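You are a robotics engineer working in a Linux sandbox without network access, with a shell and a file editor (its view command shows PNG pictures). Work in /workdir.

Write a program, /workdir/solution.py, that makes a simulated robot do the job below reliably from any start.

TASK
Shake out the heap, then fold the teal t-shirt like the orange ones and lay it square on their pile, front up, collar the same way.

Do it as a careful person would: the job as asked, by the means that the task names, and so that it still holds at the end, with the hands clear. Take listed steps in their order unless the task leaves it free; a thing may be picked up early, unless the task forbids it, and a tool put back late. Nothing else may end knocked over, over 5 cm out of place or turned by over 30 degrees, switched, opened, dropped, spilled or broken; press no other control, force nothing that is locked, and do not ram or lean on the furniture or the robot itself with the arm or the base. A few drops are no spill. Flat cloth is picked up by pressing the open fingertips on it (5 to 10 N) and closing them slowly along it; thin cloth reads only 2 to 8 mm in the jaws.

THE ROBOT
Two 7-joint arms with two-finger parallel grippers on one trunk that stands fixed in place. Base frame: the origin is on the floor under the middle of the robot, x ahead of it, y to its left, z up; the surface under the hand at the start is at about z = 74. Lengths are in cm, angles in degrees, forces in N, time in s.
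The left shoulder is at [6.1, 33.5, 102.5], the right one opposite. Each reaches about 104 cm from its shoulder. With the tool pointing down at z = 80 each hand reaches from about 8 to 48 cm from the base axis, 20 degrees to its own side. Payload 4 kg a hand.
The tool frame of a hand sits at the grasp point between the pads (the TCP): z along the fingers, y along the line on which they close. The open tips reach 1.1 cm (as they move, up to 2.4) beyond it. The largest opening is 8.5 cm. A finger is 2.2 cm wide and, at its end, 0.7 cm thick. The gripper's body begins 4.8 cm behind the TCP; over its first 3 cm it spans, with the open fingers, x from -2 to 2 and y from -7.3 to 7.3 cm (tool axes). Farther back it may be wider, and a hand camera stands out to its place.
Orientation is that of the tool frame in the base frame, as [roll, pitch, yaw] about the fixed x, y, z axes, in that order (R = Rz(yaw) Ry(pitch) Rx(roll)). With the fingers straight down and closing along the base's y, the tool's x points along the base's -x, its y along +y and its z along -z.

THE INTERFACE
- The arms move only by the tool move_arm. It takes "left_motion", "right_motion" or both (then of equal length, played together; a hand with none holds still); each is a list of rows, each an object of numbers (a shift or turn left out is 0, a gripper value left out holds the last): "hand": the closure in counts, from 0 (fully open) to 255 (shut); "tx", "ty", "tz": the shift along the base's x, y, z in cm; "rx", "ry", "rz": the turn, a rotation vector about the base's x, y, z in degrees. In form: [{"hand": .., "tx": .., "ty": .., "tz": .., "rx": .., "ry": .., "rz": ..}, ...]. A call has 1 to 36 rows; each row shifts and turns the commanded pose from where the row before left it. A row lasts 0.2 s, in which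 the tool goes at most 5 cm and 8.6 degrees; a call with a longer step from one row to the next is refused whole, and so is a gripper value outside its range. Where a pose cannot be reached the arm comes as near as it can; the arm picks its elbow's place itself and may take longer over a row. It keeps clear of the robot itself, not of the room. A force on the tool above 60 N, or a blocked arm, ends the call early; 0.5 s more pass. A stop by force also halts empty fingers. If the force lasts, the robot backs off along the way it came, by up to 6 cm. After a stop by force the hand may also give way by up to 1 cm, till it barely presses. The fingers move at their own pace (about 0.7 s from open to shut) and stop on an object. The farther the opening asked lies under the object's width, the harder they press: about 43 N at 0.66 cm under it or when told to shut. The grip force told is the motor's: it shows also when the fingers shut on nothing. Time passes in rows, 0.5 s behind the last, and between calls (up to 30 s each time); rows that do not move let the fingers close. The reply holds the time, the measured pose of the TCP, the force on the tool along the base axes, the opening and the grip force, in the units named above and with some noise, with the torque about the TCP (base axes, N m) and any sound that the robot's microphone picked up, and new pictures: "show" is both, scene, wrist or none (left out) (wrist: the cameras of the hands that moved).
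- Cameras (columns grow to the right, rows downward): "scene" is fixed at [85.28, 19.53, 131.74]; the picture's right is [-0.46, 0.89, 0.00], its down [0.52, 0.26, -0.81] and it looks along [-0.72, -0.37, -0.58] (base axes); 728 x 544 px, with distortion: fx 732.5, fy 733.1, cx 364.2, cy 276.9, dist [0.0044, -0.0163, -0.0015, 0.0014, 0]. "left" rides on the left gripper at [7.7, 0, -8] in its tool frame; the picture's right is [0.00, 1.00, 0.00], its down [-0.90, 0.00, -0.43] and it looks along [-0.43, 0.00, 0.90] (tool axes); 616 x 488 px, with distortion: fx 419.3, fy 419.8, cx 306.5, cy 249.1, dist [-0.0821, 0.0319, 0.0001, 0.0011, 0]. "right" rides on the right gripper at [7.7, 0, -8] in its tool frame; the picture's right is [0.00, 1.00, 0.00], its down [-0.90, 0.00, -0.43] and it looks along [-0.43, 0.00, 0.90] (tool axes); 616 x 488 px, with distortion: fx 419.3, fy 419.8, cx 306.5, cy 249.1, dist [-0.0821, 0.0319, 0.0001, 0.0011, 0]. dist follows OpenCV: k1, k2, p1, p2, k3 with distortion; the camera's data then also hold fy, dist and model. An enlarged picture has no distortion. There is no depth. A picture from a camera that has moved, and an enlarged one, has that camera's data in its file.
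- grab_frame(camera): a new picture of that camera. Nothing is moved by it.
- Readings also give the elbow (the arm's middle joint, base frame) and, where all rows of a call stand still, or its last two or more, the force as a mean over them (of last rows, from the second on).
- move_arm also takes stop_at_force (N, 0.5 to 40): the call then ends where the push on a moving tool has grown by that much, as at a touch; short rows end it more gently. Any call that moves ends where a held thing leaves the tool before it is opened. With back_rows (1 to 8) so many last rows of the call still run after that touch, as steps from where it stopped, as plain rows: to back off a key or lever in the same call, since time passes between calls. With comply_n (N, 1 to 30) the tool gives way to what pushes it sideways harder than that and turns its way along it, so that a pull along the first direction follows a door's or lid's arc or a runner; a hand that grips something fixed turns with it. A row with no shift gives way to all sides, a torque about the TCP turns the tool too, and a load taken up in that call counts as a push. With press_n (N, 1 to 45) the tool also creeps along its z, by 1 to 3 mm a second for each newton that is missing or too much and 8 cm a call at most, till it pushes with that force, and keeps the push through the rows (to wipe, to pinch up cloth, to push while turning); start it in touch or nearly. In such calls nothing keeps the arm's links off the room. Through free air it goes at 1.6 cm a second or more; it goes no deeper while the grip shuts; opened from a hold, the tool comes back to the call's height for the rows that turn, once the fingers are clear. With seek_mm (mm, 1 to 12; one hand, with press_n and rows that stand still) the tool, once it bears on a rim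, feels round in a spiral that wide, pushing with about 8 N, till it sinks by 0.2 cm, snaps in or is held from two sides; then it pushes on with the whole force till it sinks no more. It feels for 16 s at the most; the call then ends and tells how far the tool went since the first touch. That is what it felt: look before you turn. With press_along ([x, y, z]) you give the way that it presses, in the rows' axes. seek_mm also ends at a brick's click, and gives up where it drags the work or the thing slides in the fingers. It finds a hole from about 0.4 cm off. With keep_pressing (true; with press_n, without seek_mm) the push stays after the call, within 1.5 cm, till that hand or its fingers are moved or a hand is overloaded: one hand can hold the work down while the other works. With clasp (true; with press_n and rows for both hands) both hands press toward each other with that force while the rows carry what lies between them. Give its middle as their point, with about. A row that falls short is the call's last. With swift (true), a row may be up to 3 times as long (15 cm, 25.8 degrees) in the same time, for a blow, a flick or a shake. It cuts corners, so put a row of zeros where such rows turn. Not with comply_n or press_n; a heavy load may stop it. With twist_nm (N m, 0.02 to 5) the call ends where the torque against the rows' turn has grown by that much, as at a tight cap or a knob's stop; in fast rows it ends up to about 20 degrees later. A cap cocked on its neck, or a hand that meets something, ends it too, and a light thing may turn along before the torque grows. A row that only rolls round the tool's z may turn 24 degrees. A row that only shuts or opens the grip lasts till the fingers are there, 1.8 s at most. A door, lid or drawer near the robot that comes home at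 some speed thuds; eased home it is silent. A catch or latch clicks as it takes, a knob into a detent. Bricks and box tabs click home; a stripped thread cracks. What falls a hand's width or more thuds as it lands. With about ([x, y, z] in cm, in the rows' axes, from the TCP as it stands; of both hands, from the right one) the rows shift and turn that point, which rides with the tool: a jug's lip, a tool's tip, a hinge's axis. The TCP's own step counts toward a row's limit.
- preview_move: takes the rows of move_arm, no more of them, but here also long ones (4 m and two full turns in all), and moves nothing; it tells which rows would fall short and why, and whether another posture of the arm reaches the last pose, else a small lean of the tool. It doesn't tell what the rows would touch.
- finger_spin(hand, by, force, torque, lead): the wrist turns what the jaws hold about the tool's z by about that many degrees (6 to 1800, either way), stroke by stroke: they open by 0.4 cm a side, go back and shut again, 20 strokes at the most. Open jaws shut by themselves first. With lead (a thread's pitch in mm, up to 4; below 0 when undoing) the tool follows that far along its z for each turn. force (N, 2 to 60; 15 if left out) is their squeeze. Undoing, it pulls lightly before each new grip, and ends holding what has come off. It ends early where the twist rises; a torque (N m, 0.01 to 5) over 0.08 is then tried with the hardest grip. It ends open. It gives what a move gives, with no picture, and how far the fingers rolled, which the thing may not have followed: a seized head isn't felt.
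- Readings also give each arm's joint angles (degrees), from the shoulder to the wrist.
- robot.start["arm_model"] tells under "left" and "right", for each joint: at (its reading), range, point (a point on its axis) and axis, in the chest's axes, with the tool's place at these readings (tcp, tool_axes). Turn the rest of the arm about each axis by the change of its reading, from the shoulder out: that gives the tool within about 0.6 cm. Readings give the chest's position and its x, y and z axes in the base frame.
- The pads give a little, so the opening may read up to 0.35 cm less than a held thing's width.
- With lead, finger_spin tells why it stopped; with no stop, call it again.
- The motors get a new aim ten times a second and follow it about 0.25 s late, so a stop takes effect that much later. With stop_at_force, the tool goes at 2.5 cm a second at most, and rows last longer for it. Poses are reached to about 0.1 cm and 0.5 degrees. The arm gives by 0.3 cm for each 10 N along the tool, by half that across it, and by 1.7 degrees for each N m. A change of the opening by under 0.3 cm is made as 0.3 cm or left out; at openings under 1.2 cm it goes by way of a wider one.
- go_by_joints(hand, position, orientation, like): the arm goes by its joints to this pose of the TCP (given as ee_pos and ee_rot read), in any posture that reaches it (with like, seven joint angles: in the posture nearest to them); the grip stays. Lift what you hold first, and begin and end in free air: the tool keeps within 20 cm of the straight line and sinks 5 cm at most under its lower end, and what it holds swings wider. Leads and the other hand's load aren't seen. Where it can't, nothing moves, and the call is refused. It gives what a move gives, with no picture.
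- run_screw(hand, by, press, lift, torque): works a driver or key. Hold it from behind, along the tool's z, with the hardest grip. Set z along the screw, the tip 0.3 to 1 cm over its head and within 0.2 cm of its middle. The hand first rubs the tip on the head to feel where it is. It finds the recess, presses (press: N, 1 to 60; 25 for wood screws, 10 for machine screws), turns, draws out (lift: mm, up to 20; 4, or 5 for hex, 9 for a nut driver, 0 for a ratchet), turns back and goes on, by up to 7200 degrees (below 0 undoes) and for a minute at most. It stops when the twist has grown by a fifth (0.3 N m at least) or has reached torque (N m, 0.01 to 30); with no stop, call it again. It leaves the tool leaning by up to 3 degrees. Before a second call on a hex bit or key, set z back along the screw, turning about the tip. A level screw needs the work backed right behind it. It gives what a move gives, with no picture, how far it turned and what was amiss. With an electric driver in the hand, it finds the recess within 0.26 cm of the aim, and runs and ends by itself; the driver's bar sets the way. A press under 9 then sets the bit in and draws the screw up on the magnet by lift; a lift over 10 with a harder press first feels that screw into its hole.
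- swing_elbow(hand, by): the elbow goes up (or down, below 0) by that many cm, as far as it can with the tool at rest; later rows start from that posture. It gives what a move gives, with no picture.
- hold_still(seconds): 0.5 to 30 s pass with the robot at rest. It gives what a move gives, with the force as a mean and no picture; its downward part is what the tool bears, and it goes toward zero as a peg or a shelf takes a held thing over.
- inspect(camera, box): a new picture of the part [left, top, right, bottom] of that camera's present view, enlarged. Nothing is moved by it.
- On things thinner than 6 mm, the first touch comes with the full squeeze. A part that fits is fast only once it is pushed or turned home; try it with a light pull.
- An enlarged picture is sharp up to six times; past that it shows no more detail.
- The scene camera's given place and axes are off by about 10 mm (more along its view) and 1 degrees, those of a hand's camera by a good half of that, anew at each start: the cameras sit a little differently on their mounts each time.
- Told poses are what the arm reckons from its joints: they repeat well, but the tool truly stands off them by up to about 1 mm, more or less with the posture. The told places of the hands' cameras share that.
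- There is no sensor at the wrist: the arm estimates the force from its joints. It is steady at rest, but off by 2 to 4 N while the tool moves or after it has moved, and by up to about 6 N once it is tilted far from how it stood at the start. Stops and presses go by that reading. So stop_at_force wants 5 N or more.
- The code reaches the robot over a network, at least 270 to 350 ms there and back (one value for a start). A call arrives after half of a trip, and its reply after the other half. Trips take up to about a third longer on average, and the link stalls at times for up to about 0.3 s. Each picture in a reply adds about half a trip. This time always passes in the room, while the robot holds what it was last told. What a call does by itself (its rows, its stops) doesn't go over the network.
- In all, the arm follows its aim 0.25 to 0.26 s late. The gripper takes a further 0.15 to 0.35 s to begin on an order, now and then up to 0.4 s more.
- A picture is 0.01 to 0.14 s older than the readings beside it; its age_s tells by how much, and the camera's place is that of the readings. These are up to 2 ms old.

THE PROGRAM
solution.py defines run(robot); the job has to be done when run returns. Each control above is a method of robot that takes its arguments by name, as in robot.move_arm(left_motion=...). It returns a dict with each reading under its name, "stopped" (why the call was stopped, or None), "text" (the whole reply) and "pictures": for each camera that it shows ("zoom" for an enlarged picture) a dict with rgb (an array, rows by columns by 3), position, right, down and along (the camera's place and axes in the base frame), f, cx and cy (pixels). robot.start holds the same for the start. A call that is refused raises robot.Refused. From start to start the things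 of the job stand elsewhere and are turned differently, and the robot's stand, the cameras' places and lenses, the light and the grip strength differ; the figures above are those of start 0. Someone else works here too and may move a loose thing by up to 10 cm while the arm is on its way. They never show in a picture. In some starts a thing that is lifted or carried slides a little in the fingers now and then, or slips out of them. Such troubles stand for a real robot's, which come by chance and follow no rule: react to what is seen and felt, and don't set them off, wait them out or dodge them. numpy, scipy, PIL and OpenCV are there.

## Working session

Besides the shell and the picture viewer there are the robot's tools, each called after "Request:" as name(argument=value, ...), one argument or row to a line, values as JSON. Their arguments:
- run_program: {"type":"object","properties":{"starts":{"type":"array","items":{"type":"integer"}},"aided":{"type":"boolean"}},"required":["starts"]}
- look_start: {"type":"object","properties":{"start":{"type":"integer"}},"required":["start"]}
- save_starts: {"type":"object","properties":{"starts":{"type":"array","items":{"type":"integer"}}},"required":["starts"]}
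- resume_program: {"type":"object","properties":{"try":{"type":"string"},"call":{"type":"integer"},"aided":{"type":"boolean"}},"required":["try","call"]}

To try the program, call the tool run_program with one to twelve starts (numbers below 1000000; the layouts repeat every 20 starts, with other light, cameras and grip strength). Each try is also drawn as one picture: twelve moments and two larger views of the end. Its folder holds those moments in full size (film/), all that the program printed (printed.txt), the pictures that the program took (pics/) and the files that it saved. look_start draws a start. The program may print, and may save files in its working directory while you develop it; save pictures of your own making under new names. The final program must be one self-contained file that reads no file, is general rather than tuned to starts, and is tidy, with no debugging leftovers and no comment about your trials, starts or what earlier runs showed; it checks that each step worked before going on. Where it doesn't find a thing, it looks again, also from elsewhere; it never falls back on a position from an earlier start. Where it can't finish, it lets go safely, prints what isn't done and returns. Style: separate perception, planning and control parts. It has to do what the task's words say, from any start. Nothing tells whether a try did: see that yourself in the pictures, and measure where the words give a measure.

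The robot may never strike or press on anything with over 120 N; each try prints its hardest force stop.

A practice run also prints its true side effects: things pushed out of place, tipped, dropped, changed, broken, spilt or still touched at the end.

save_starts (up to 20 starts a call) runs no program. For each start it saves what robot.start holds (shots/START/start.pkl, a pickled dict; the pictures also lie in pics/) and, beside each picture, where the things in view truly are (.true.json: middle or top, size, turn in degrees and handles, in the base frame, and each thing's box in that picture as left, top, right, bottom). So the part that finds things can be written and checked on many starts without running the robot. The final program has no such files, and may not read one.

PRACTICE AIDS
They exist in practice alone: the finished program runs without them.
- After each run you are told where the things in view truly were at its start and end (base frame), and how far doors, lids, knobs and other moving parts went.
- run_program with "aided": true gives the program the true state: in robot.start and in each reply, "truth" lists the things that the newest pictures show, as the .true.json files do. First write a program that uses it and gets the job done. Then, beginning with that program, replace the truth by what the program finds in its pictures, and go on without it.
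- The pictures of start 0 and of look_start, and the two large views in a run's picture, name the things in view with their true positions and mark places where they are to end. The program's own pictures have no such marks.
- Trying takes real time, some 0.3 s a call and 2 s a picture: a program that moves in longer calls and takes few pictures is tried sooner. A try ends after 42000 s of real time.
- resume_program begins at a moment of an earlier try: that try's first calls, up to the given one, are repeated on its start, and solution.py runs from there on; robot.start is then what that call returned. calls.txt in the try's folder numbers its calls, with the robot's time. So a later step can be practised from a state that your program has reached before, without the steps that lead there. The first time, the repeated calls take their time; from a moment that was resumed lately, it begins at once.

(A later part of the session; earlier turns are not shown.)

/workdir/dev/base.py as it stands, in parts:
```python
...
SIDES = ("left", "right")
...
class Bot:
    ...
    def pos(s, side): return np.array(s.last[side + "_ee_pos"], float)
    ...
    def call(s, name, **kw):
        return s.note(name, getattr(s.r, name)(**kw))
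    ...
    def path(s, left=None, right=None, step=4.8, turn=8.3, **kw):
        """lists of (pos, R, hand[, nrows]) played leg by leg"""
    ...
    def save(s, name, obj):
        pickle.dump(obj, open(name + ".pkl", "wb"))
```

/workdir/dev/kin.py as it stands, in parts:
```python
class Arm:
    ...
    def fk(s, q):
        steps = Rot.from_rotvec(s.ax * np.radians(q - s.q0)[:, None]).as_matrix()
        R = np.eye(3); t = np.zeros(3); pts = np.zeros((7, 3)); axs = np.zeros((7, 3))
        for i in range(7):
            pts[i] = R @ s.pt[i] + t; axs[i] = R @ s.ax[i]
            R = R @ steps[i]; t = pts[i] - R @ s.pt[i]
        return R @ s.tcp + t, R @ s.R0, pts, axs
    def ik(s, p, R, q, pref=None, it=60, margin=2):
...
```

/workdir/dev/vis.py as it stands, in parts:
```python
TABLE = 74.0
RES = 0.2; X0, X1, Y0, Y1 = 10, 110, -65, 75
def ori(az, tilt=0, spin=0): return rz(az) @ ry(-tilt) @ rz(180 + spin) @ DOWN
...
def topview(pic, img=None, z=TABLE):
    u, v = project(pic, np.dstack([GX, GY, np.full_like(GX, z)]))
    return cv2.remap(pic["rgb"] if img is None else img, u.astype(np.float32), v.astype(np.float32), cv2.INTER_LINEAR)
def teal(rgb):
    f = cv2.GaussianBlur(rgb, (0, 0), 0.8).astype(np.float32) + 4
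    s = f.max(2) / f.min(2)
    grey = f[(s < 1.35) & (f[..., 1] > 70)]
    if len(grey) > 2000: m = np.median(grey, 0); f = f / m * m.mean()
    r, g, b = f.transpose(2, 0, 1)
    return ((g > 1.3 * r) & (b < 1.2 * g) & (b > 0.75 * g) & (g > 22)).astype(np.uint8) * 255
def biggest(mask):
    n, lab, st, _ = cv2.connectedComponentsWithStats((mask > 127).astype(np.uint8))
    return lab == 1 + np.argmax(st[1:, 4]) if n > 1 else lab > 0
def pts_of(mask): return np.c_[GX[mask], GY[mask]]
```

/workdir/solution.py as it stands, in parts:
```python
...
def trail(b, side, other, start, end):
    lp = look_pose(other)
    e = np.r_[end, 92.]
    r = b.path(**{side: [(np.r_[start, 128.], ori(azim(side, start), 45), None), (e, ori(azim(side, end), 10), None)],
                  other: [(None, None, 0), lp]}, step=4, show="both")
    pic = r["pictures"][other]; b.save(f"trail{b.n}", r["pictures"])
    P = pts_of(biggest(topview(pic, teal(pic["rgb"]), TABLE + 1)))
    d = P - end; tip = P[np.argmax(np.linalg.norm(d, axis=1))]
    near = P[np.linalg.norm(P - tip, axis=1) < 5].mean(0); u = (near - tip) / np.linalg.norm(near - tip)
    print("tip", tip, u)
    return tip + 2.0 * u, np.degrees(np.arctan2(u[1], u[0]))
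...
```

View /workdir/runs/003_start3/film.png

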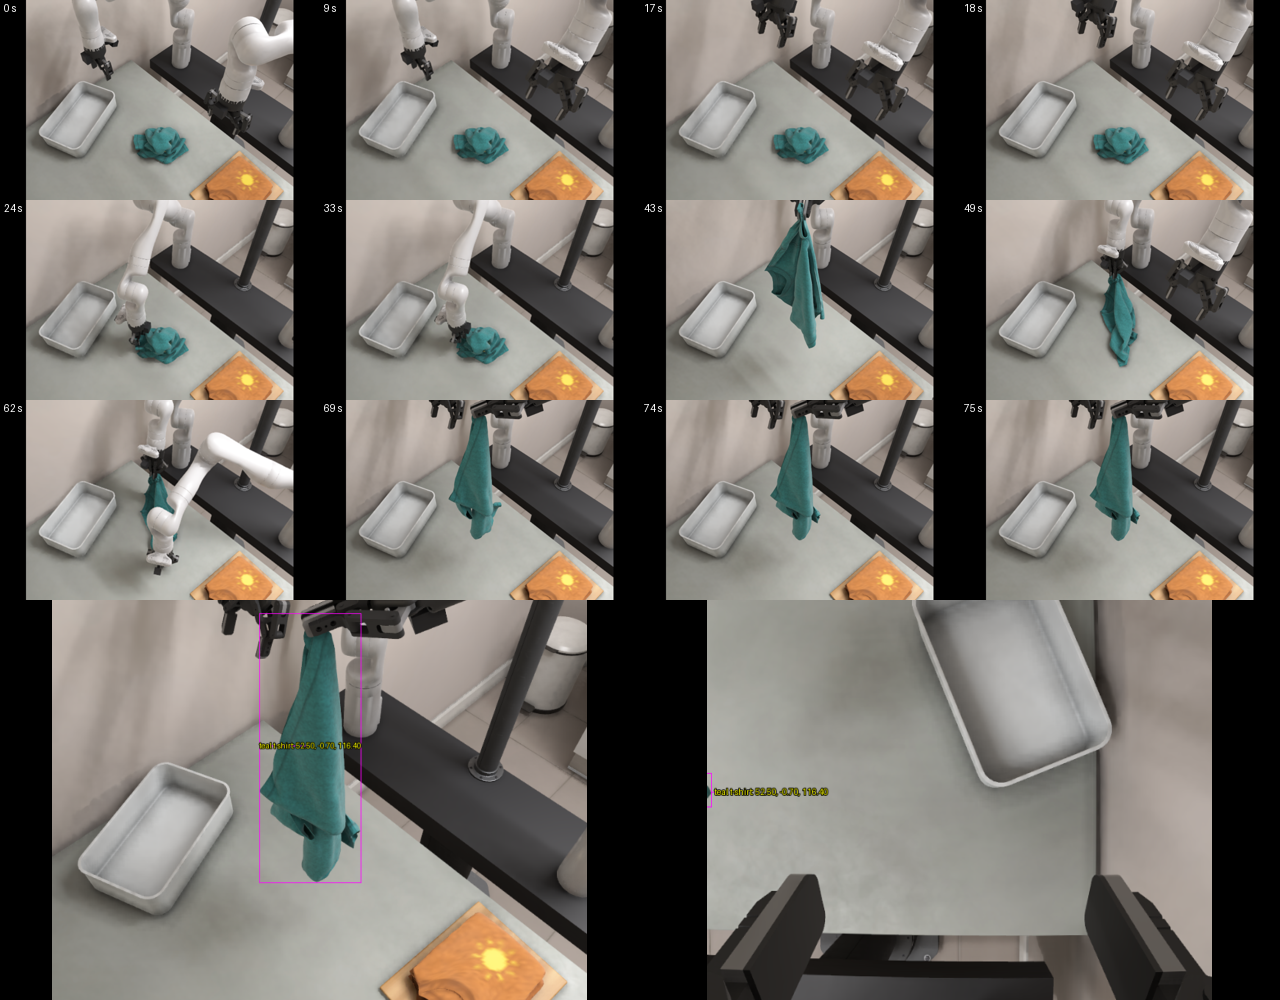

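```bash
cd /workdir; python3 - <<'E'
import cv2, numpy as np
rows=[]
for s in (3,4,6):
    ims=[]
    for n in ('006_right','008_left','009_left','011_left'):
        a=cv2.imread(f'runs/003_start{s}/pics/{n}.png'); ims.append(cv2.resize(a,(462,366),interpolation=cv2.INTER_AREA))
    rows.append(np.hstack(ims))
cv2.imwrite('dev/v.png',np.vstack(rows))
E
for s in 4 6; do grep -A2 '^#' runs/003_start$s/printed.txt | grep -v '^--' | sed -n '13,36p' | cut -c1-170; done; sed -n '/^#6 /,/^#7 /p' runs/003_start3/printed.txt | cut -c1-200 | tail -22
```

```text
#5 move_arm real=29 t=25.9 stop=None
     left [39.94, 39.99, 120.0] [179.9, -25.1, -0.1] F [0.7, 0.5, 1.7] w 8.53 0.0 [0.2, -13.4, 13.4, 94.7, -2.8, 74.0, 13.8]
     right [47.08, 8.18, 76.99] [-179.9, 0.2, 3.3] F [0.3, -0.3, -0.7] w 4.85 0.2 [36.9, 54.6, -15.5, 75.0, 15.6, 52.5, -52.3]
#6 move_arm real=221 t=34.7 stop=None
     left [39.93, 39.98, 120.01] [179.9, -25.1, -0.1] F [0.8, 0.4, 1.6] w 8.53 0.0 [0.2, -13.4, 13.4, 94.7, -2.8, 74.0, 13.8]
     right [47.23, 8.26, 77.14] [-179.6, -0.3, 3.2] F [1.0, -0.8, 6.9] w 0.6 13.8 [37.0, 54.3, -15.2, 75.4, 15.7, 51.8, -52.6]
#7 move_arm real=302 t=39.6 stop=None
     left [49.99, 42.1, 121.97] [0.3, -79.7, 104.6] F [0.3, 1.3, 2.4] w 8.53 0.0 [95.1, -69.0, 95.8, 86.8, -33.0, 76.1, 97.0]
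     right [51.84, -0.04, 145.46] [178.8, -69.7, 36.4] F [-1.2, -2.2, -2.6] w 0.47 36.5 [21.5, -2.1, -13.6, 70.2, -0.4, 42.1, 0.3]
#8 move_arm real=368 t=44.4 stop=None
     left [49.99, 42.1, 121.98] [0.3, -79.7, 104.6] F [0.4, 0.8, 1.9] w 8.53 0.1 [95.1, -69.0, 95.8, 86.8, -33.0, 76.1, 97.0]
     right [51.89, -0.09, 145.46] [178.8, -69.7, 36.4] F [-1.2, -2.2, -2.9] w 0.47 36.7 [20.1, -2.0, -14.8, 70.1, -0.6, 42.1, 0.5]
#9 move_arm real=452 t=50.5 stop=None
     left [48.02, 18.01, 125.03] [-179.7, -24.9, -0.1] F [0.0, 1.9, 1.5] w 8.53 0.0 [23.5, 3.5, -4.1, 70.6, 11.7, 83.8, -26.5]
     right [32.96, -24.93, 92.0] [-180.0, -9.9, 16.8] F [0.7, 0.3, -0.5] w 0.47 36.4 [9.9, 0.7, -6.4, 133.9, 0.0, 35.4, 0.5]
#10 move_arm real=502 t=54.4 stop=None
     left [52.61, -2.86, 77.05] [179.8, 0.2, 47.2] F [-0.4, 2.1, 1.4] w 4.85 0.0 [36.7, 53.8, -1.3, 74.2, 1.1, 51.8, -85.3]
     right [32.96, -24.92, 92.0] [-180.0, -10.0, 16.8] F [0.0, 0.0, -1.0] w 0.47 37.0 [10.0, 0.7, -6.4, 133.9, 0.0, 35.4, 0.5]
#11 move_arm real=583 t=57.8 stop=None
     left [52.7, -2.95, 76.96] [179.4, 0.2, 47.3] F [-0.3, 1.7, 6.8] w 0.8 37.3 [36.7, 53.8, -1.2, 74.5, 0.9, 51.1, -85.3]
     right [32.95, -24.92, 92.0] [-180.0, -10.0, 16.8] F [0.3, 0.1, -0.9] w 0.47 36.5 [10.0, 0.7, -6.4, 133.9, 0.0, 35.4, 0.5]
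#12 move_arm real=640 t=60.5 stop=None
     left [52.71, -2.97, 76.94] [179.4, 0.2, 47.3] F [-0.8, 2.1, 8.0] w 0.8 36.2 [36.7, 53.8, -1.2, 74.4, 0.9, 51.2, -85.4]
     right [32.87, -25.0, 96.08] [180.0, -10.1, 16.4] F [0.7, 0.4, -2.3] w 8.47 0.2 [9.6, -4.2, -6.1, 128.9, -0.9, 45.3, 1.2]
#5 move_arm real=25 t=24.5 stop=None
     left [40.05, 39.99, 119.97] [179.8, -24.7, 0.0] F [-0.2, -0.8, 1.5] w 8.53 0.0 [0.8, -13.0, 13.8, 94.4, -2.7, 74.3, 13.6]
     right [43.49, -18.2, 77.01] [-179.9, 0.2, 87.5] F [-1.6, -1.8, 0.3] w 4.85 0.0 [13.3, 38.5, -11.6, 114.2, 15.3, 28.8, 51.5]
#6 move_arm real=123 t=29.5 stop=None
     left [40.04, 40.0, 119.98] [179.8, -24.7, 0.0] F [-0.5, -0.2, 2.2] w 8.53 0.0 [0.8, -13.0, 13.8, 94.4, -2.8, 74.3, 13.6]
     right [43.61, -18.19, 76.75] [179.8, 0.0, 87.7] F [-1.3, 0.3, 7.1] w 0.4 19.3 [13.3, 38.9, -11.5, 114.4, 15.7, 28.0, 51.5]
#7 move_arm real=219 t=34.5 stop=None
     left [50.0, 42.0, 122.02] [1.7, -79.9, 103.2] F [0.2, -1.8, 1.9] w 8.53 0.0 [95.3, -67.1, 98.2, 86.8, -35.3, 77.3, 98.6]
     right [51.94, -0.1, 145.58] [179.6, -69.7, 36.3] F [3.8, 0.8, 1.4] w 0.35 19.5 [1.6, -1.7, -31.4, 69.4, -4.5, 42.4, 3.6]
#8 move_arm real=284 t=39.2 stop=None
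     left [49.98, 41.99, 122.03] [1.7, -79.9, 103.2] F [0.4, -0.2, 0.6] w 8.53 0.1 [95.3, -67.1, 98.2, 86.8, -35.3, 77.3, 98.5]
     right [51.91, -0.06, 145.61] [-179.3, -69.8, 35.0] F [4.3, 1.0, 0.4] w 0.35 20.2 [3.0, -1.8, -30.3, 69.5, -3.8, 42.2, 2.6]
#9 move_arm real=362 t=44.8 stop=None
     left [48.01, 18.06, 124.98] [-179.7, -25.1, -0.3] F [0.1, 1.2, 0.4] w 8.53 0.0 [23.7, 3.3, -3.9, 71.0, 11.8, 83.4, -26.4]
     right [32.95, -25.0, 92.06] [-179.9, -10.0, 16.8] F [-0.1, 0.0, 0.6] w 0.35 19.7 [-9.4, 1.2, -25.5, 133.4, 0.6, 35.5, 0.2]
#10 move_arm real=415 t=48.7 stop=None
     left [53.91, -1.18, 76.99] [179.9, 0.1, 40.7] F [0.2, -0.9, 1.4] w 4.85 0.0 [34.6, 54.0, -1.4, 73.9, 1.3, 52.0, -76.9]
     right [32.93, -24.95, 92.07] [-180.0, -10.1, 16.8] F [0.4, -1.3, -1.6] w 0.35 19.3 [-9.2, 1.2, -25.6, 133.4, 0.8, 35.5, -0.2]
#11 move_arm real=484 t=53.0 stop=None
     left [53.99, -1.2, 76.72] [179.4, -0.1, 40.6] F [1.0, -1.0, 7.2] w 0.65 11.5 [34.6, 54.0, -1.3, 74.6, 1.3, 50.8, -76.8]
     right [32.93, -24.95, 92.06] [-180.0, -10.1, 16.8] F [0.3, -1.2, -1.6] w 0.35 20.1 [-9.2, 1.2, -25.6, 133.4, 0.8, 35.5, -0.2]
#12 move_arm real=539 t=55.8 stop=None
     left [53.98, -1.19, 76.72] [179.4, -0.1, 40.6] F [0.8, -1.1, 8.0] w 0.65 11.5 [34.6, 54.0, -1.3, 74.6, 1.3, 50.9, -76.8]
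     right [32.93, -24.93, 96.06] [179.9, -10.2, 16.6] F [-0.4, 0.8, -0.5] w 8.53 0.0 [-10.0, -4.1, -24.4, 128.4, -2.8, 45.2, 3.9]
left_ee_pos: [39.94, 40.0, 119.99]
left_ee_rot: [179.5, -24.9, 0.4]
left_contact_force: [-0.4, -1.0, 0.2]
left_mean force: [-0.42, -0.97, 0.24]
left_torque: [0.2, 0.12, 0.25]
left_gripper_width: 8.51
left_grasp_force: 0.1
left_joint angles: [-6.6, -12.9, 8.8, 94.5, -5.1, 74.3, 15.7]
left_elbow: [-3.3, 32.48, 143.51]
right_ee_pos: [53.75, -12.45, 76.63]
right_ee_rot: [-179.4, 0.2, -62.3]
right_contact_force: [2.2, 0.9, 6.9]
right_mean force: [2.17, 0.89, 6.68]
right_torque: [-0.11, 0.11, 0.15]
right_gripper_width: 0.59
right_grasp_force: 7.7
right_joint angles: [20.7, 47.3, -3.7, 91.3, 3.7, 41.0, -88.3]
right_elbow: [35.11, -22.59, 131.09]
right joints allow a turn about the tool's z of: [140.0, -310.0]
chest position: [-0.01, 0.01, 102.48]
chest axes: [[1.0, 0.0, 0.0001], [0.0, 1.0, 0.0], [-0.0001, 0.0, 1.0]]
#7 move_arm real=278 t=38.1 stop=None[ WARN:0@0.010] global loadsave.cpp:275 findDecoder imread_('runs/003_start3/pics/006_right.png'): can't open/read file: check file path/integrity
Traceback (most recent call last):
  File "<stdin>", line 6, in <module>
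cv2.error: OpenCV(4.12.0) /io/opencv/modules/imgproc/src/resize.cpp:4208: error: (-215:Assertion failed) !ssize.empty() in function 'resize'
```

View /workdir/dev/v.png

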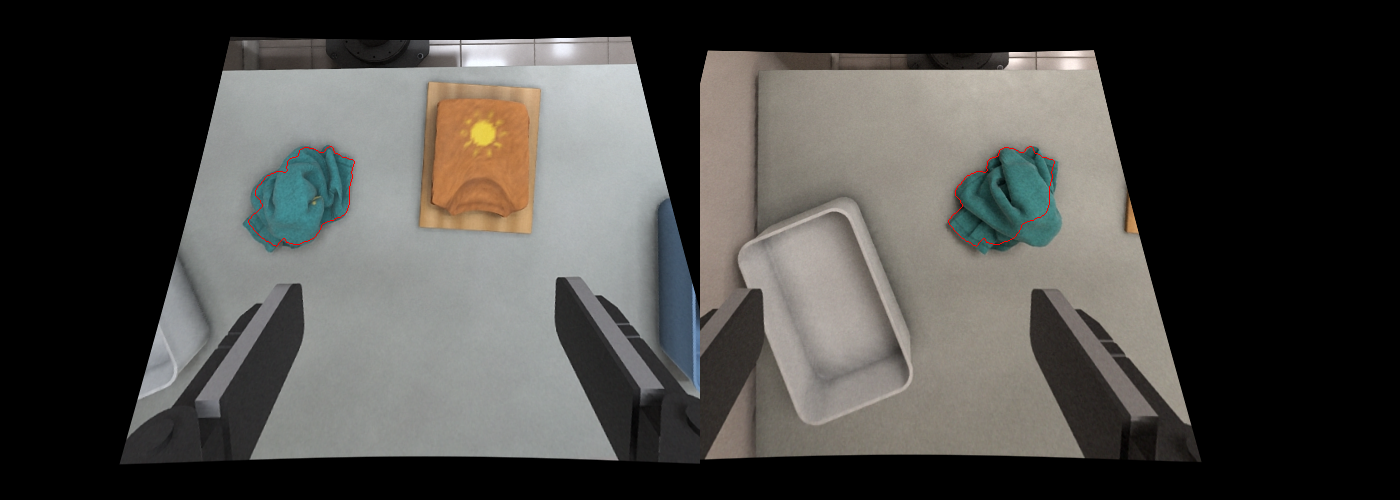

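```bash
cd /workdir; ls runs/003_start3/pics/*.png | xargs -n1 basename | tr '\n' ' '; cat > dev/mont.py <<'E'
import sys, cv2, numpy as np
# usage: mont.py cols width file...
cols=int(sys.argv[1]); w=int(sys.argv[2]); ims=[]
for f in sys.argv[3:]:
    a=cv2.imread(f)
    if a is None: a=np.zeros((488,616,3),np.uint8)
    if not ims: h=int(w*a.shape[0]/a.shape[1])
    a=cv2.resize(a,(w,h),interpolation=cv2.INTER_AREA); cv2.putText(a,f.replace('runs/','').replace('pics/','').replace('.png','')[-34:],(3,14),0,0.45,(0,0,255),1); ims.append(a)
while len(ims)%cols: ims.append(np.zeros_like(ims[0]))
cv2.imwrite('/workdir/dev/v.png',np.vstack([np.hstack(ims[i:i+cols]) for i in range(0,len(ims),cols)]))
E
```

```text
000_left.png 000_right.png 000_scene.png 005_left.png 005_right.png 005_scene.png 009_right.png 011_left.png 011_right.png 011_scene.png 012_left.png 012_right.png 012_scene.png 013_left.png 013_right.png 013_scene.png 015_left.png 018_left.png 018_right.png 018_scene.png 019_left.png 019_right.png 019_scene.png 
```

```bash
cd /workdir; python3 dev/mont.py 4 440 $(for s in 3 4 6; do for n in 009_right 012_left 013_left 015_left; do echo runs/003_start$s/pics/$n.png; done; done)
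```

```text
(no output)
```

View /workdir/dev/v.png

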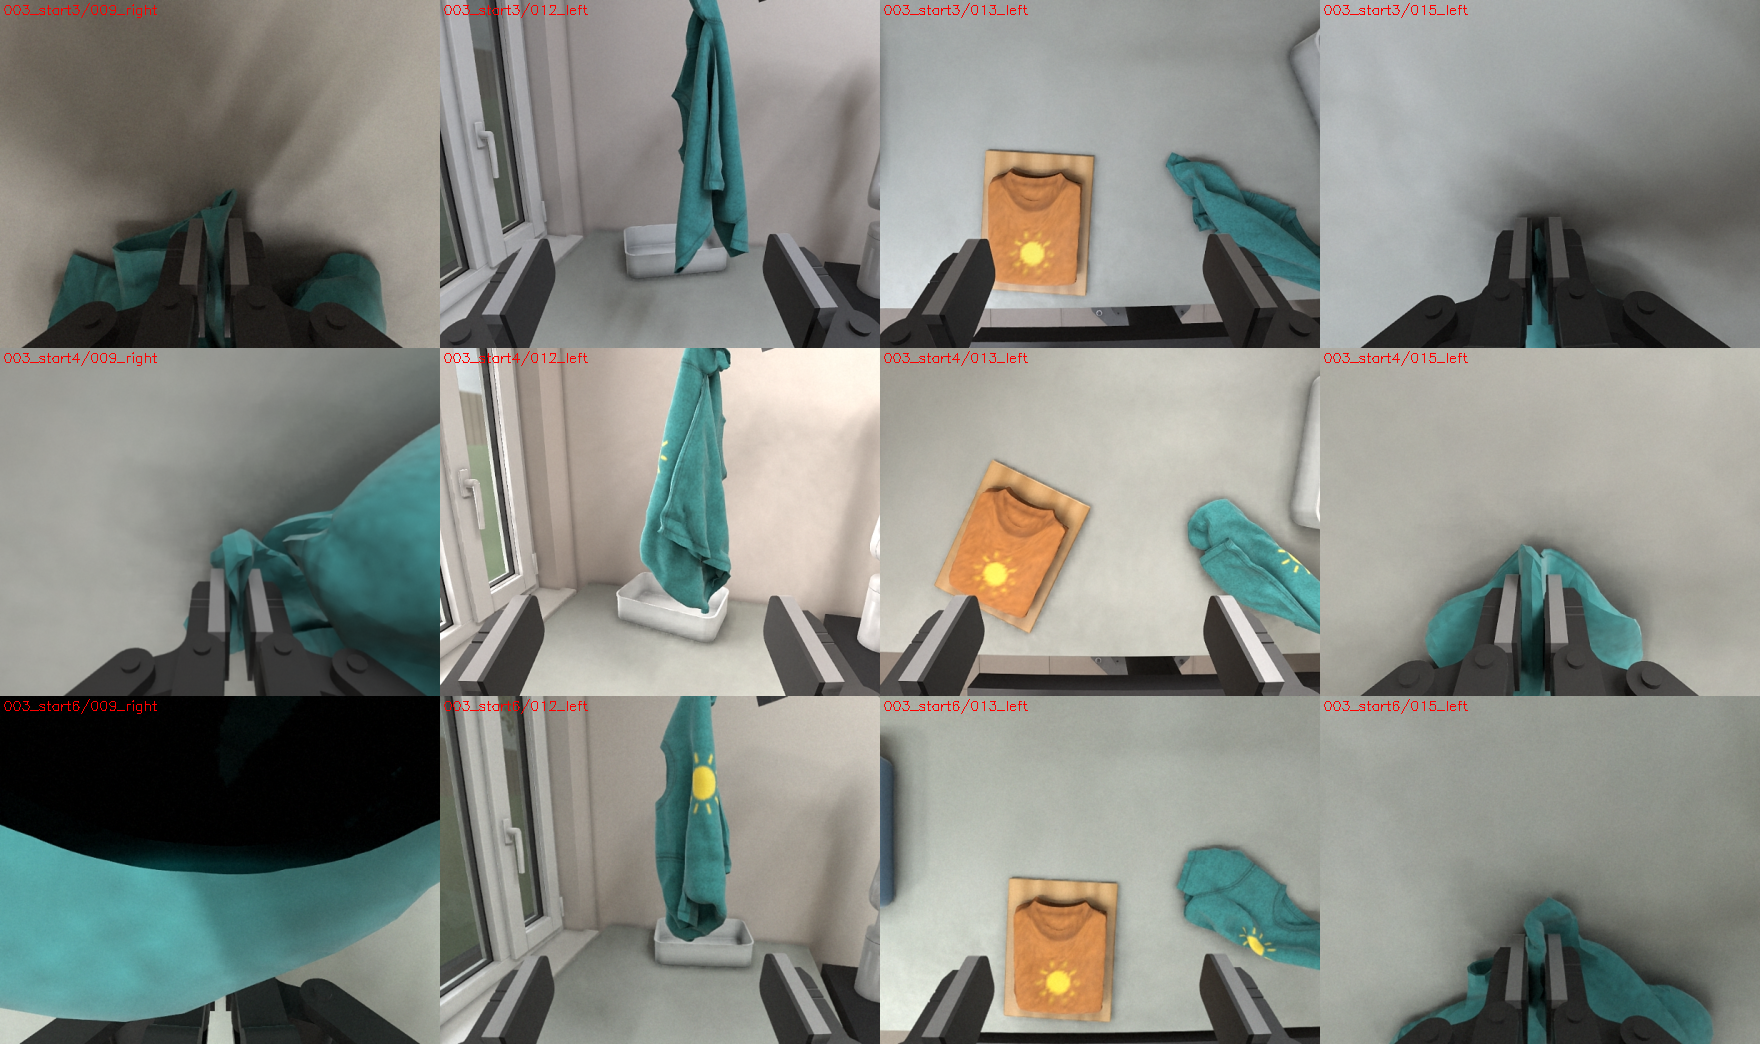

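```bash
cd /workdir; cat > dev/common.py <<'E'
SG = {"left": 1, "right": -1}
def azim(side, p): return np.degrees(np.arctan2(p[1] - 33 * SG[side], p[0] - 6))
def wrap(a, h=180): return (a + h) % (2 * h) - h
def unit(v): return np.asarray(v, float) / (np.linalg.norm(v) + 1e-9)
def ang(v): return np.degrees(np.arctan2(v[1], v[0]))
def dirv(a): return np.array([np.cos(np.radians(a)), np.sin(np.radians(a))])
def P3(p, z): return np.array([p[0], p[1], z], float)
def look_pose(side): return (np.array([47, 15 * SG[side], 126.]), ori(0, 25), 0)
def teal_truth(b):
    for t in b.last.get("truth", []):
        if "teal" in t["name"]: return t
def home(b):
    q0 = np.array([12, 10, -12, 65, 10, 80, -20.])
    for s in SIDES:
        p, R, _ = look_pose(s); p = p + [0, 8 * SG[s], -4]
        q, e = b.A[s].ik(p, R, q0, pref=q0)
        b.call("go_by_joints", hand=s, position=p.tolist(), orientation=Rot.from_matrix(R).as_euler("xyz", degrees=True).tolist(), like=q.tolist())
def keep(b, name):
    b.save(f"{name}", {k: v for k, v in b.last.items() if k != "text"})
def cloth_mask(pics, z=0.3, both=False):
    ms = [topview(pics[s], teal(pics[s]["rgb"]), TABLE + z) for s in SIDES if s in pics]
    m = biggest(np.min(ms, 0) if both else np.max(ms, 0))
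    cs, _ = cv2.findContours(m.astype(np.uint8), cv2.RETR_EXTERNAL, cv2.CHAIN_APPROX_NONE)
    out = np.zeros(m.shape, np.uint8); cv2.drawContours(out, cs, -1, 1, -1)
    return out > 0
def grip_ori(side, p, a):
    az = azim(side, p); r = np.hypot(p[0] - 6, p[1] - 33 * SG[side])
    tilt = np.clip((r - 66) * 1.8, 0, 30)
    return ori(az, tilt, -wrap(a - 90 - az, 90))
def pinch(b, g, mode, hand0=130, force=7):
    """g: side -> (xy, angle)"""
    Rs = {s: grip_ori(s, *g[s]) for s in g}
    b.path(**{s: [(P3(g[s][0], 86), Rs[s], hand0), (P3(g[s][0], 76.9), Rs[s], hand0)] for s in g})
    if mode == 0: rows = [{}] + [{"hand": int(h), "tx": 0.02 * (-1) ** i} for i, h in enumerate(np.linspace(hand0, 255, 6)[1:])] + [{}]
    elif mode == 1: rows = [{}, {"hand": 255}]
    else: rows = [{}, {"hand": 195}, {"hand": 255}]
    r = b.rows(**{s: rows for s in g}, press_n=force, show="wrist")
    return all(r[s + "_gripper_width"] > 0.08 for s in g)
E
cat > dev/e3.py <<'E'
def fling(b, d, y0, lay):
    """both hands hold: stretch to d, shake, lay toward the robot"""
    pl, pr = b.pos("left"), b.pos("right")
    def two(x, z, tilt, n=1): return {s: (np.array([x, y0 + SG[s] * d / 2, z]), ori(-SG[s] * 10, tilt), None, n) for s in SIDES}
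    def play(ws, **kw): return b.path(**{s: [w[s] for w in ws] for s in SIDES}, **kw)
    up = {s: (b.pos(s) + [0, 0, 10], None, None) for s in SIDES}
    play([up, two(62, 128, 42)], show="both"); keep(b, f"hung{b.n}")
    if lay == 0:
        sh = [{"tz": -12}, {"tz": 12}] * 2 + [{}]
    else:
        sh = [{"tx": -12}, {"tx": 12}] * 2 + [{}]
    b.rows(left=sh, right=sh, swift=True)
    play([two(76, 118, 45), two(68, 106, 35), two(31, 78, 0, 12)], show="both"); keep(b, f"low{b.n}")
    b.path(**{s: [(None, None, 60, 1), (b.pos(s) + [-1.5, 0, 1], None, 60, 2), (b.pos(s) + [0, 0, 12], None, 0), look_pose(s)] for s in SIDES}, show="both")
    keep(b, f"laid{b.n}")
def run(robot):
    b = Bot(robot); start = int(os.getcwd().split("start")[-1]); mode = start % 3; tang = (start // 3) % 2
    b.A = {s: Arm(robot.start, s) for s in SIDES}
    keep(b, "cal0"); home(b)
    for i, (p, az, tilt) in enumerate([((48, 20, 106), -55, 10), ((52, 18, 108), 50, 0), ((48, 20, 116), -20, 40)]):
        b.path(**{s: [(np.array(p) * [1, SG[s], 1], ori(az * SG[s], tilt), 0)] for s in SIDES}); b.rows(left=[{}], right=[{}], show="wrist"); keep(b, f"cal{i+1}")
    r = b.path(**{s: [look_pose(s), (None, None, None)] for s in SIDES}, show="both"); keep(b, "cal4")
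    P = pts_of(cloth_mask(r["pictures"], 1, True)); c = P.mean(0)
    dirs = unit(np.array([[1, 0], [0, -1], [-1, 0], [0, 1]][start % 4]))
    tip = P[np.argmax(np.linalg.norm(P - c, axis=1) + 0.3 * (P - c) @ dirs)]; u = unit(c - tip)
    b.path(left=[([45, 30, 122], ori(0, 20), 0)])
    if not pinch(b, {"right": (tip + 1.5 * u, ang(u) + 90 * tang)}, mode): print("MISS"); return
    top = np.array([60, 2, 138.]); p = b.pos("right")
    b.path(right=[(p + [0, 0, 14], None, None), (top, ori(azim("right", top), 58), None)])
    b.rows(right=[{"tz": -12}, {"tz": 12}] * 2 + [{}], swift=True, show="scene")
    a, e = np.array([68, 8, 122.]), np.array([30, -25, 81.])
    r = b.path(right=[(a, ori(azim("right", a), 45), None), (e, ori(azim("right", e), 0), None), (None, None, None)],
               left=[(None, None, 0), ([48, 20, 122], ori(0, 20), 0), ([52, 6, 120], ori(0, 22), 0)], show="both"); keep(b, "trail")
    P = pts_of(cloth_mask({"left": r["pictures"]["left"]}, 0.7))
    tip = P[np.argmax(np.linalg.norm(P - e[:2], axis=1))]; u = unit(P[np.linalg.norm(P - tip, axis=1) < 5].mean(0) - tip)
    g = tip + 1.5 * u
    if not pinch(b, {"left": (g, ang(u) + 90 * tang)}, mode): print("MISS"); return
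    d = np.linalg.norm(b.pos("left") - b.pos("right")); print("span", d)
    fling(b, d, -1, start % 2)
    for it in range(2):
        t = teal_truth(b); m = cloth_mask(b.last["pictures"]); P = pts_of(m)
        dist = cv2.distanceTransform(m.astype(np.uint8), cv2.DIST_L2, 5) * RES
        C = np.array(t["own_corners"])[:, :2]
        cost = [dist[int((c[0] - X0) / RES), int((c[1] - Y0) / RES)] + 0.02 * (np.linalg.norm(P - c, axis=1) < 5).sum() * RES ** 2 + 3 * (np.sort(np.linalg.norm(C - c, axis=1))[1] < 4) for c in C]
        opts = [(cost[0] + cost[1] + 0.5, 0, 1, 26), (cost[2] + cost[3], 2, 3, 43.5), (cost[0] + cost[3] + 3, 0, 3, 33), (cost[1] + cost[2] + 3, 1, 2, 33)]
        opts = [o for o in opts if np.linalg.norm(C[o[1]] - C[o[2]]) > 17]
        if not opts: return
        _, i, j, d = min(opts); print("oracle", cost, i, j)
        if C[i][1] - 0.3 * C[i][0] < C[j][1] - 0.3 * C[j][0]: i, j = j, i
        g = {}
        for s, k in (("left", i), ("right", j)):
            u = unit(P[np.linalg.norm(P - C[k], axis=1) < 5].mean(0) - C[k]); g[s] = (C[k] + 1.3 * u, ang(u) + 90 * tang)
        if not pinch(b, g, mode): print("MISS"); return
        fling(b, d, -1, start % 2)
    b.call("hold_still", seconds=2); b.call("hold_still", seconds=2)
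E
cat > dev/mock.py <<'E'
"""Kinematic stand-in for the robot: catches program errors and unreachable rows; pictures come from a fixed top view."""
import sys, os, pickle, numpy as np, cv2
from scipy.spatial.transform import Rotation as Rot
exec(open('/workdir/dev/kin.py').read())
class Mock:
    class Refused(Exception): pass
    def __init__(s, start, render=None):
        s.start = pickle.load(open(f'/workdir/shots/{start}/start.pkl', 'rb')); s.render = render
        s.A = {a: Arm(s.start, a) for a in ('left', 'right')}; s.q = {a: s.A[a].q0.copy() for a in s.A}
        s.cmd = {a: s.A[a].fk(s.q[a])[:2] for a in s.A}; s.hand = {a: 0 for a in s.A}; s.t = 0; s.truth = []
    def reply(s, show=()):
        r = {'stopped': None, 'text': '', 'time': round(s.t, 1), 'pictures': {}, 'truth': s.truth}
        for a in s.A:
            p, R, pts, _ = s.A[a].fk(s.q[a])
            r.update({a+'_ee_pos': p.round(2).tolist(), a+'_ee_rot': Rot.from_matrix(R).as_euler('xyz', degrees=True).round(1).tolist(), a+'_contact_force': [0, 0, 0], a+'_gripper_width': round(max(0.5, 8.5*(1-s.hand[a]/255)), 2), a+'_grasp_force': 20, a+'_joint angles': s.q[a].round().tolist(), a+'_elbow': pts[3].tolist()})
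            if a in show:
                pic = dict(s.start['pictures'][a]); pic.update(position=p+R@[7.7, 0, -8], right=R@[0, 1, 0], down=R@[-0.903, 0, -0.43], along=R@[-0.43, 0, 0.903])
                pic['rgb'] = s.render(pic, s); r['pictures'][a] = pic
        if 'scene' in show: r['pictures']['scene'] = s.start['pictures']['scene']
        return r
    def move_arm(s, left_motion=None, right_motion=None, show=None, swift=False, **kw):
        m = {a: r for a, r in (('left', left_motion), ('right', right_motion)) if r}
        assert len({len(r) for r in m.values()}) == 1 and all(len(r) <= 36 for r in m.values())
        import json; json.dumps([m, kw])
        for a, rows in m.items():
            worst = 0
            for row in rows:
                d = np.array([row.get(k, 0) for k in ('tx', 'ty', 'tz')], float); v = np.array([row.get(k, 0) for k in ('rx', 'ry', 'rz')], float); k = 3 if swift else 1
                assert np.linalg.norm(d) <= 5*k and np.linalg.norm(v) <= 8.6*k, row
                s.hand[a] = row.get('hand', s.hand[a]); assert 0 <= s.hand[a] <= 255
                s.cmd[a] = (s.cmd[a][0]+d, Rot.from_rotvec(v, degrees=True).as_matrix()@s.cmd[a][1])
                s.q[a], e = s.A[a].ik(*s.cmd[a], s.q[a], margin=0); worst = max(worst, e)
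            if worst > 0.3: print('!!! SHORT', a, round(worst, 1), s.cmd[a][0].round(), s.q[a].round())
        s.t += 0.2*len(rows)+0.9
        return s.reply({'both': ['scene', *m], 'wrist': list(m), 'scene': ['scene']}.get(show, []))
    def go_by_joints(s, hand, position, orientation, like=None):
        s.cmd[hand] = (np.array(position), Rot.from_euler('xyz', orientation, degrees=True).as_matrix())
        s.q[hand], e = s.A[hand].ik(*s.cmd[hand], like if like is not None else s.q[hand]); assert e < 0.3
        return s.reply()
    def hold_still(s, seconds): s.t += seconds; return s.reply()
    def grab_frame(s, camera): return s.reply([camera])
def render_polys(pic, polys):
    img = np.full((488, 616, 3), 160, np.uint8)
    for poly, z, col in polys:
        d = np.c_[poly, np.full(len(poly), z)] - pic['position']; c = np.c_[d@pic['right'], d@pic['down'], d@pic['along']]
        if (c[:, 2] < 1).any(): continue
        uv = cv2.projectPoints(c, np.zeros(3), np.zeros(3), np.array([[pic['f'], 0, pic['cx']], [0, pic['fy'], pic['cy']], [0, 0, 1]]), pic['dist'])[0]
        cv2.fillPoly(img, [np.clip(uv.reshape(-1, 2), -5000, 5000).astype(np.int32)], col)
    return img
E
cat dev/base.py dev/kin.py dev/vis.py dev/common.py dev/e3.py > solution.py; mkdir -p /tmp/m_start3; cd /tmp/m_start3; python3 - <<'E' | grep -v truth | cut -c1-150 | grep -E '^#|!!!|MISS|oracle|Error'
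import sys; sys.path.insert(0,'/workdir/dev'); sys.path.insert(0,'/workdir')
import mock, solution, numpy as np
sq=np.array([[32,-20],[32,20],[65,14],[65,-14.]])
r=mock.Mock(3,lambda pic,s: mock.render_polys(pic,[(sq,74,(40,120,115))])); r.truth=[{'name':'teal','own_corners':np.c_[sq[[2,3,0,1]],[74]*4].tolist()}]
solution.run(r)
E
```

```text
#1 go_by_joints real=0 t=0 stop=None
#2 go_by_joints real=0 t=0 stop=None
#3 move_arm real=0 t=2.3 stop=None
#4 move_arm real=0 t=3.4 stop=None
#5 move_arm real=0 t=6.9 stop=None
#6 move_arm real=0 t=8.0 stop=None
#7 move_arm real=0 t=10.9 stop=None
#8 move_arm real=0 t=12.0 stop=None
#9 move_arm real=0 t=13.7 stop=None
#10 move_arm real=0 t=15.4 stop=None
#11 move_arm real=0 t=19.1 stop=None
#12 move_arm real=0 t=21.4 stop=None
#13 move_arm real=0 t=25.3 stop=None
#14 move_arm real=0 t=27.2 stop=None
#15 move_arm real=0 t=32.5 stop=None
#16 move_arm real=0 t=35.8 stop=None
#17 move_arm real=0 t=38.1 stop=None
#18 move_arm real=0 t=41.8 stop=None
#19 move_arm real=0 t=43.7 stop=None
#20 move_arm real=0 t=48.6 stop=None
#21 move_arm real=0 t=52.5 stop=None
oracle [np.float64(0.6584000029802324), np.float64(0.43520000000000014), np.float64(0.3288000000000001), np.float64(0.35120000000000007)] 2 3
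#22 move_arm real=0 t=55.6 stop=None
#23 move_arm real=0 t=57.9 stop=None
#24 move_arm real=0 t=61.6 stop=None
#25 move_arm real=0 t=63.5 stop=None
#26 move_arm real=1 t=68.4 stop=None
#27 move_arm real=1 t=72.3 stop=None
oracle [np.float64(0.6584000029802324), np.float64(0.43440000000000006), np.float64(0.3288000000000001), np.float64(0.35120000000000007)] 2 3
#28 move_arm real=1 t=75.4 stop=None
#29 move_arm real=1 t=77.7 stop=None
#30 move_arm real=1 t=81.4 stop=None
#31 move_arm real=1 t=83.3 stop=None
#32 move_arm real=1 t=88.2 stop=None
#33 move_arm real=1 t=92.1 stop=None
#34 hold_still real=1 t=94.1 stop=None
#35 hold_still real=1 t=96.1 stop=None
```

```bash
cd /workdir; sed -i 's/ori(az, tilt, -wrap(a - 90 - az, 90))/ori(az, tilt, wrap(a - 90 - az, 90))/' dev/common.py; cat >> dev/e3.py <<'E'
    print("\n" * 3000)
E
cat dev/base.py dev/kin.py dev/vis.py dev/common.py dev/e3.py > solution.py; python3 -c "
import solution as s, numpy as np
print(s.grip_ori('left',[50,0],30)[:,1], s.dirv(30))"; sed -i 's/    print("\\n" \* 3000)/    print(" " * 3000)/' solution.py; tail -2 solution.py
```

```text
[-0.8660254 -0.5        0.       ] [0.8660254 0.5      ]
    b.call("hold_still", seconds=2); b.call("hold_still", seconds=2)
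    print(" " * 3000)
```

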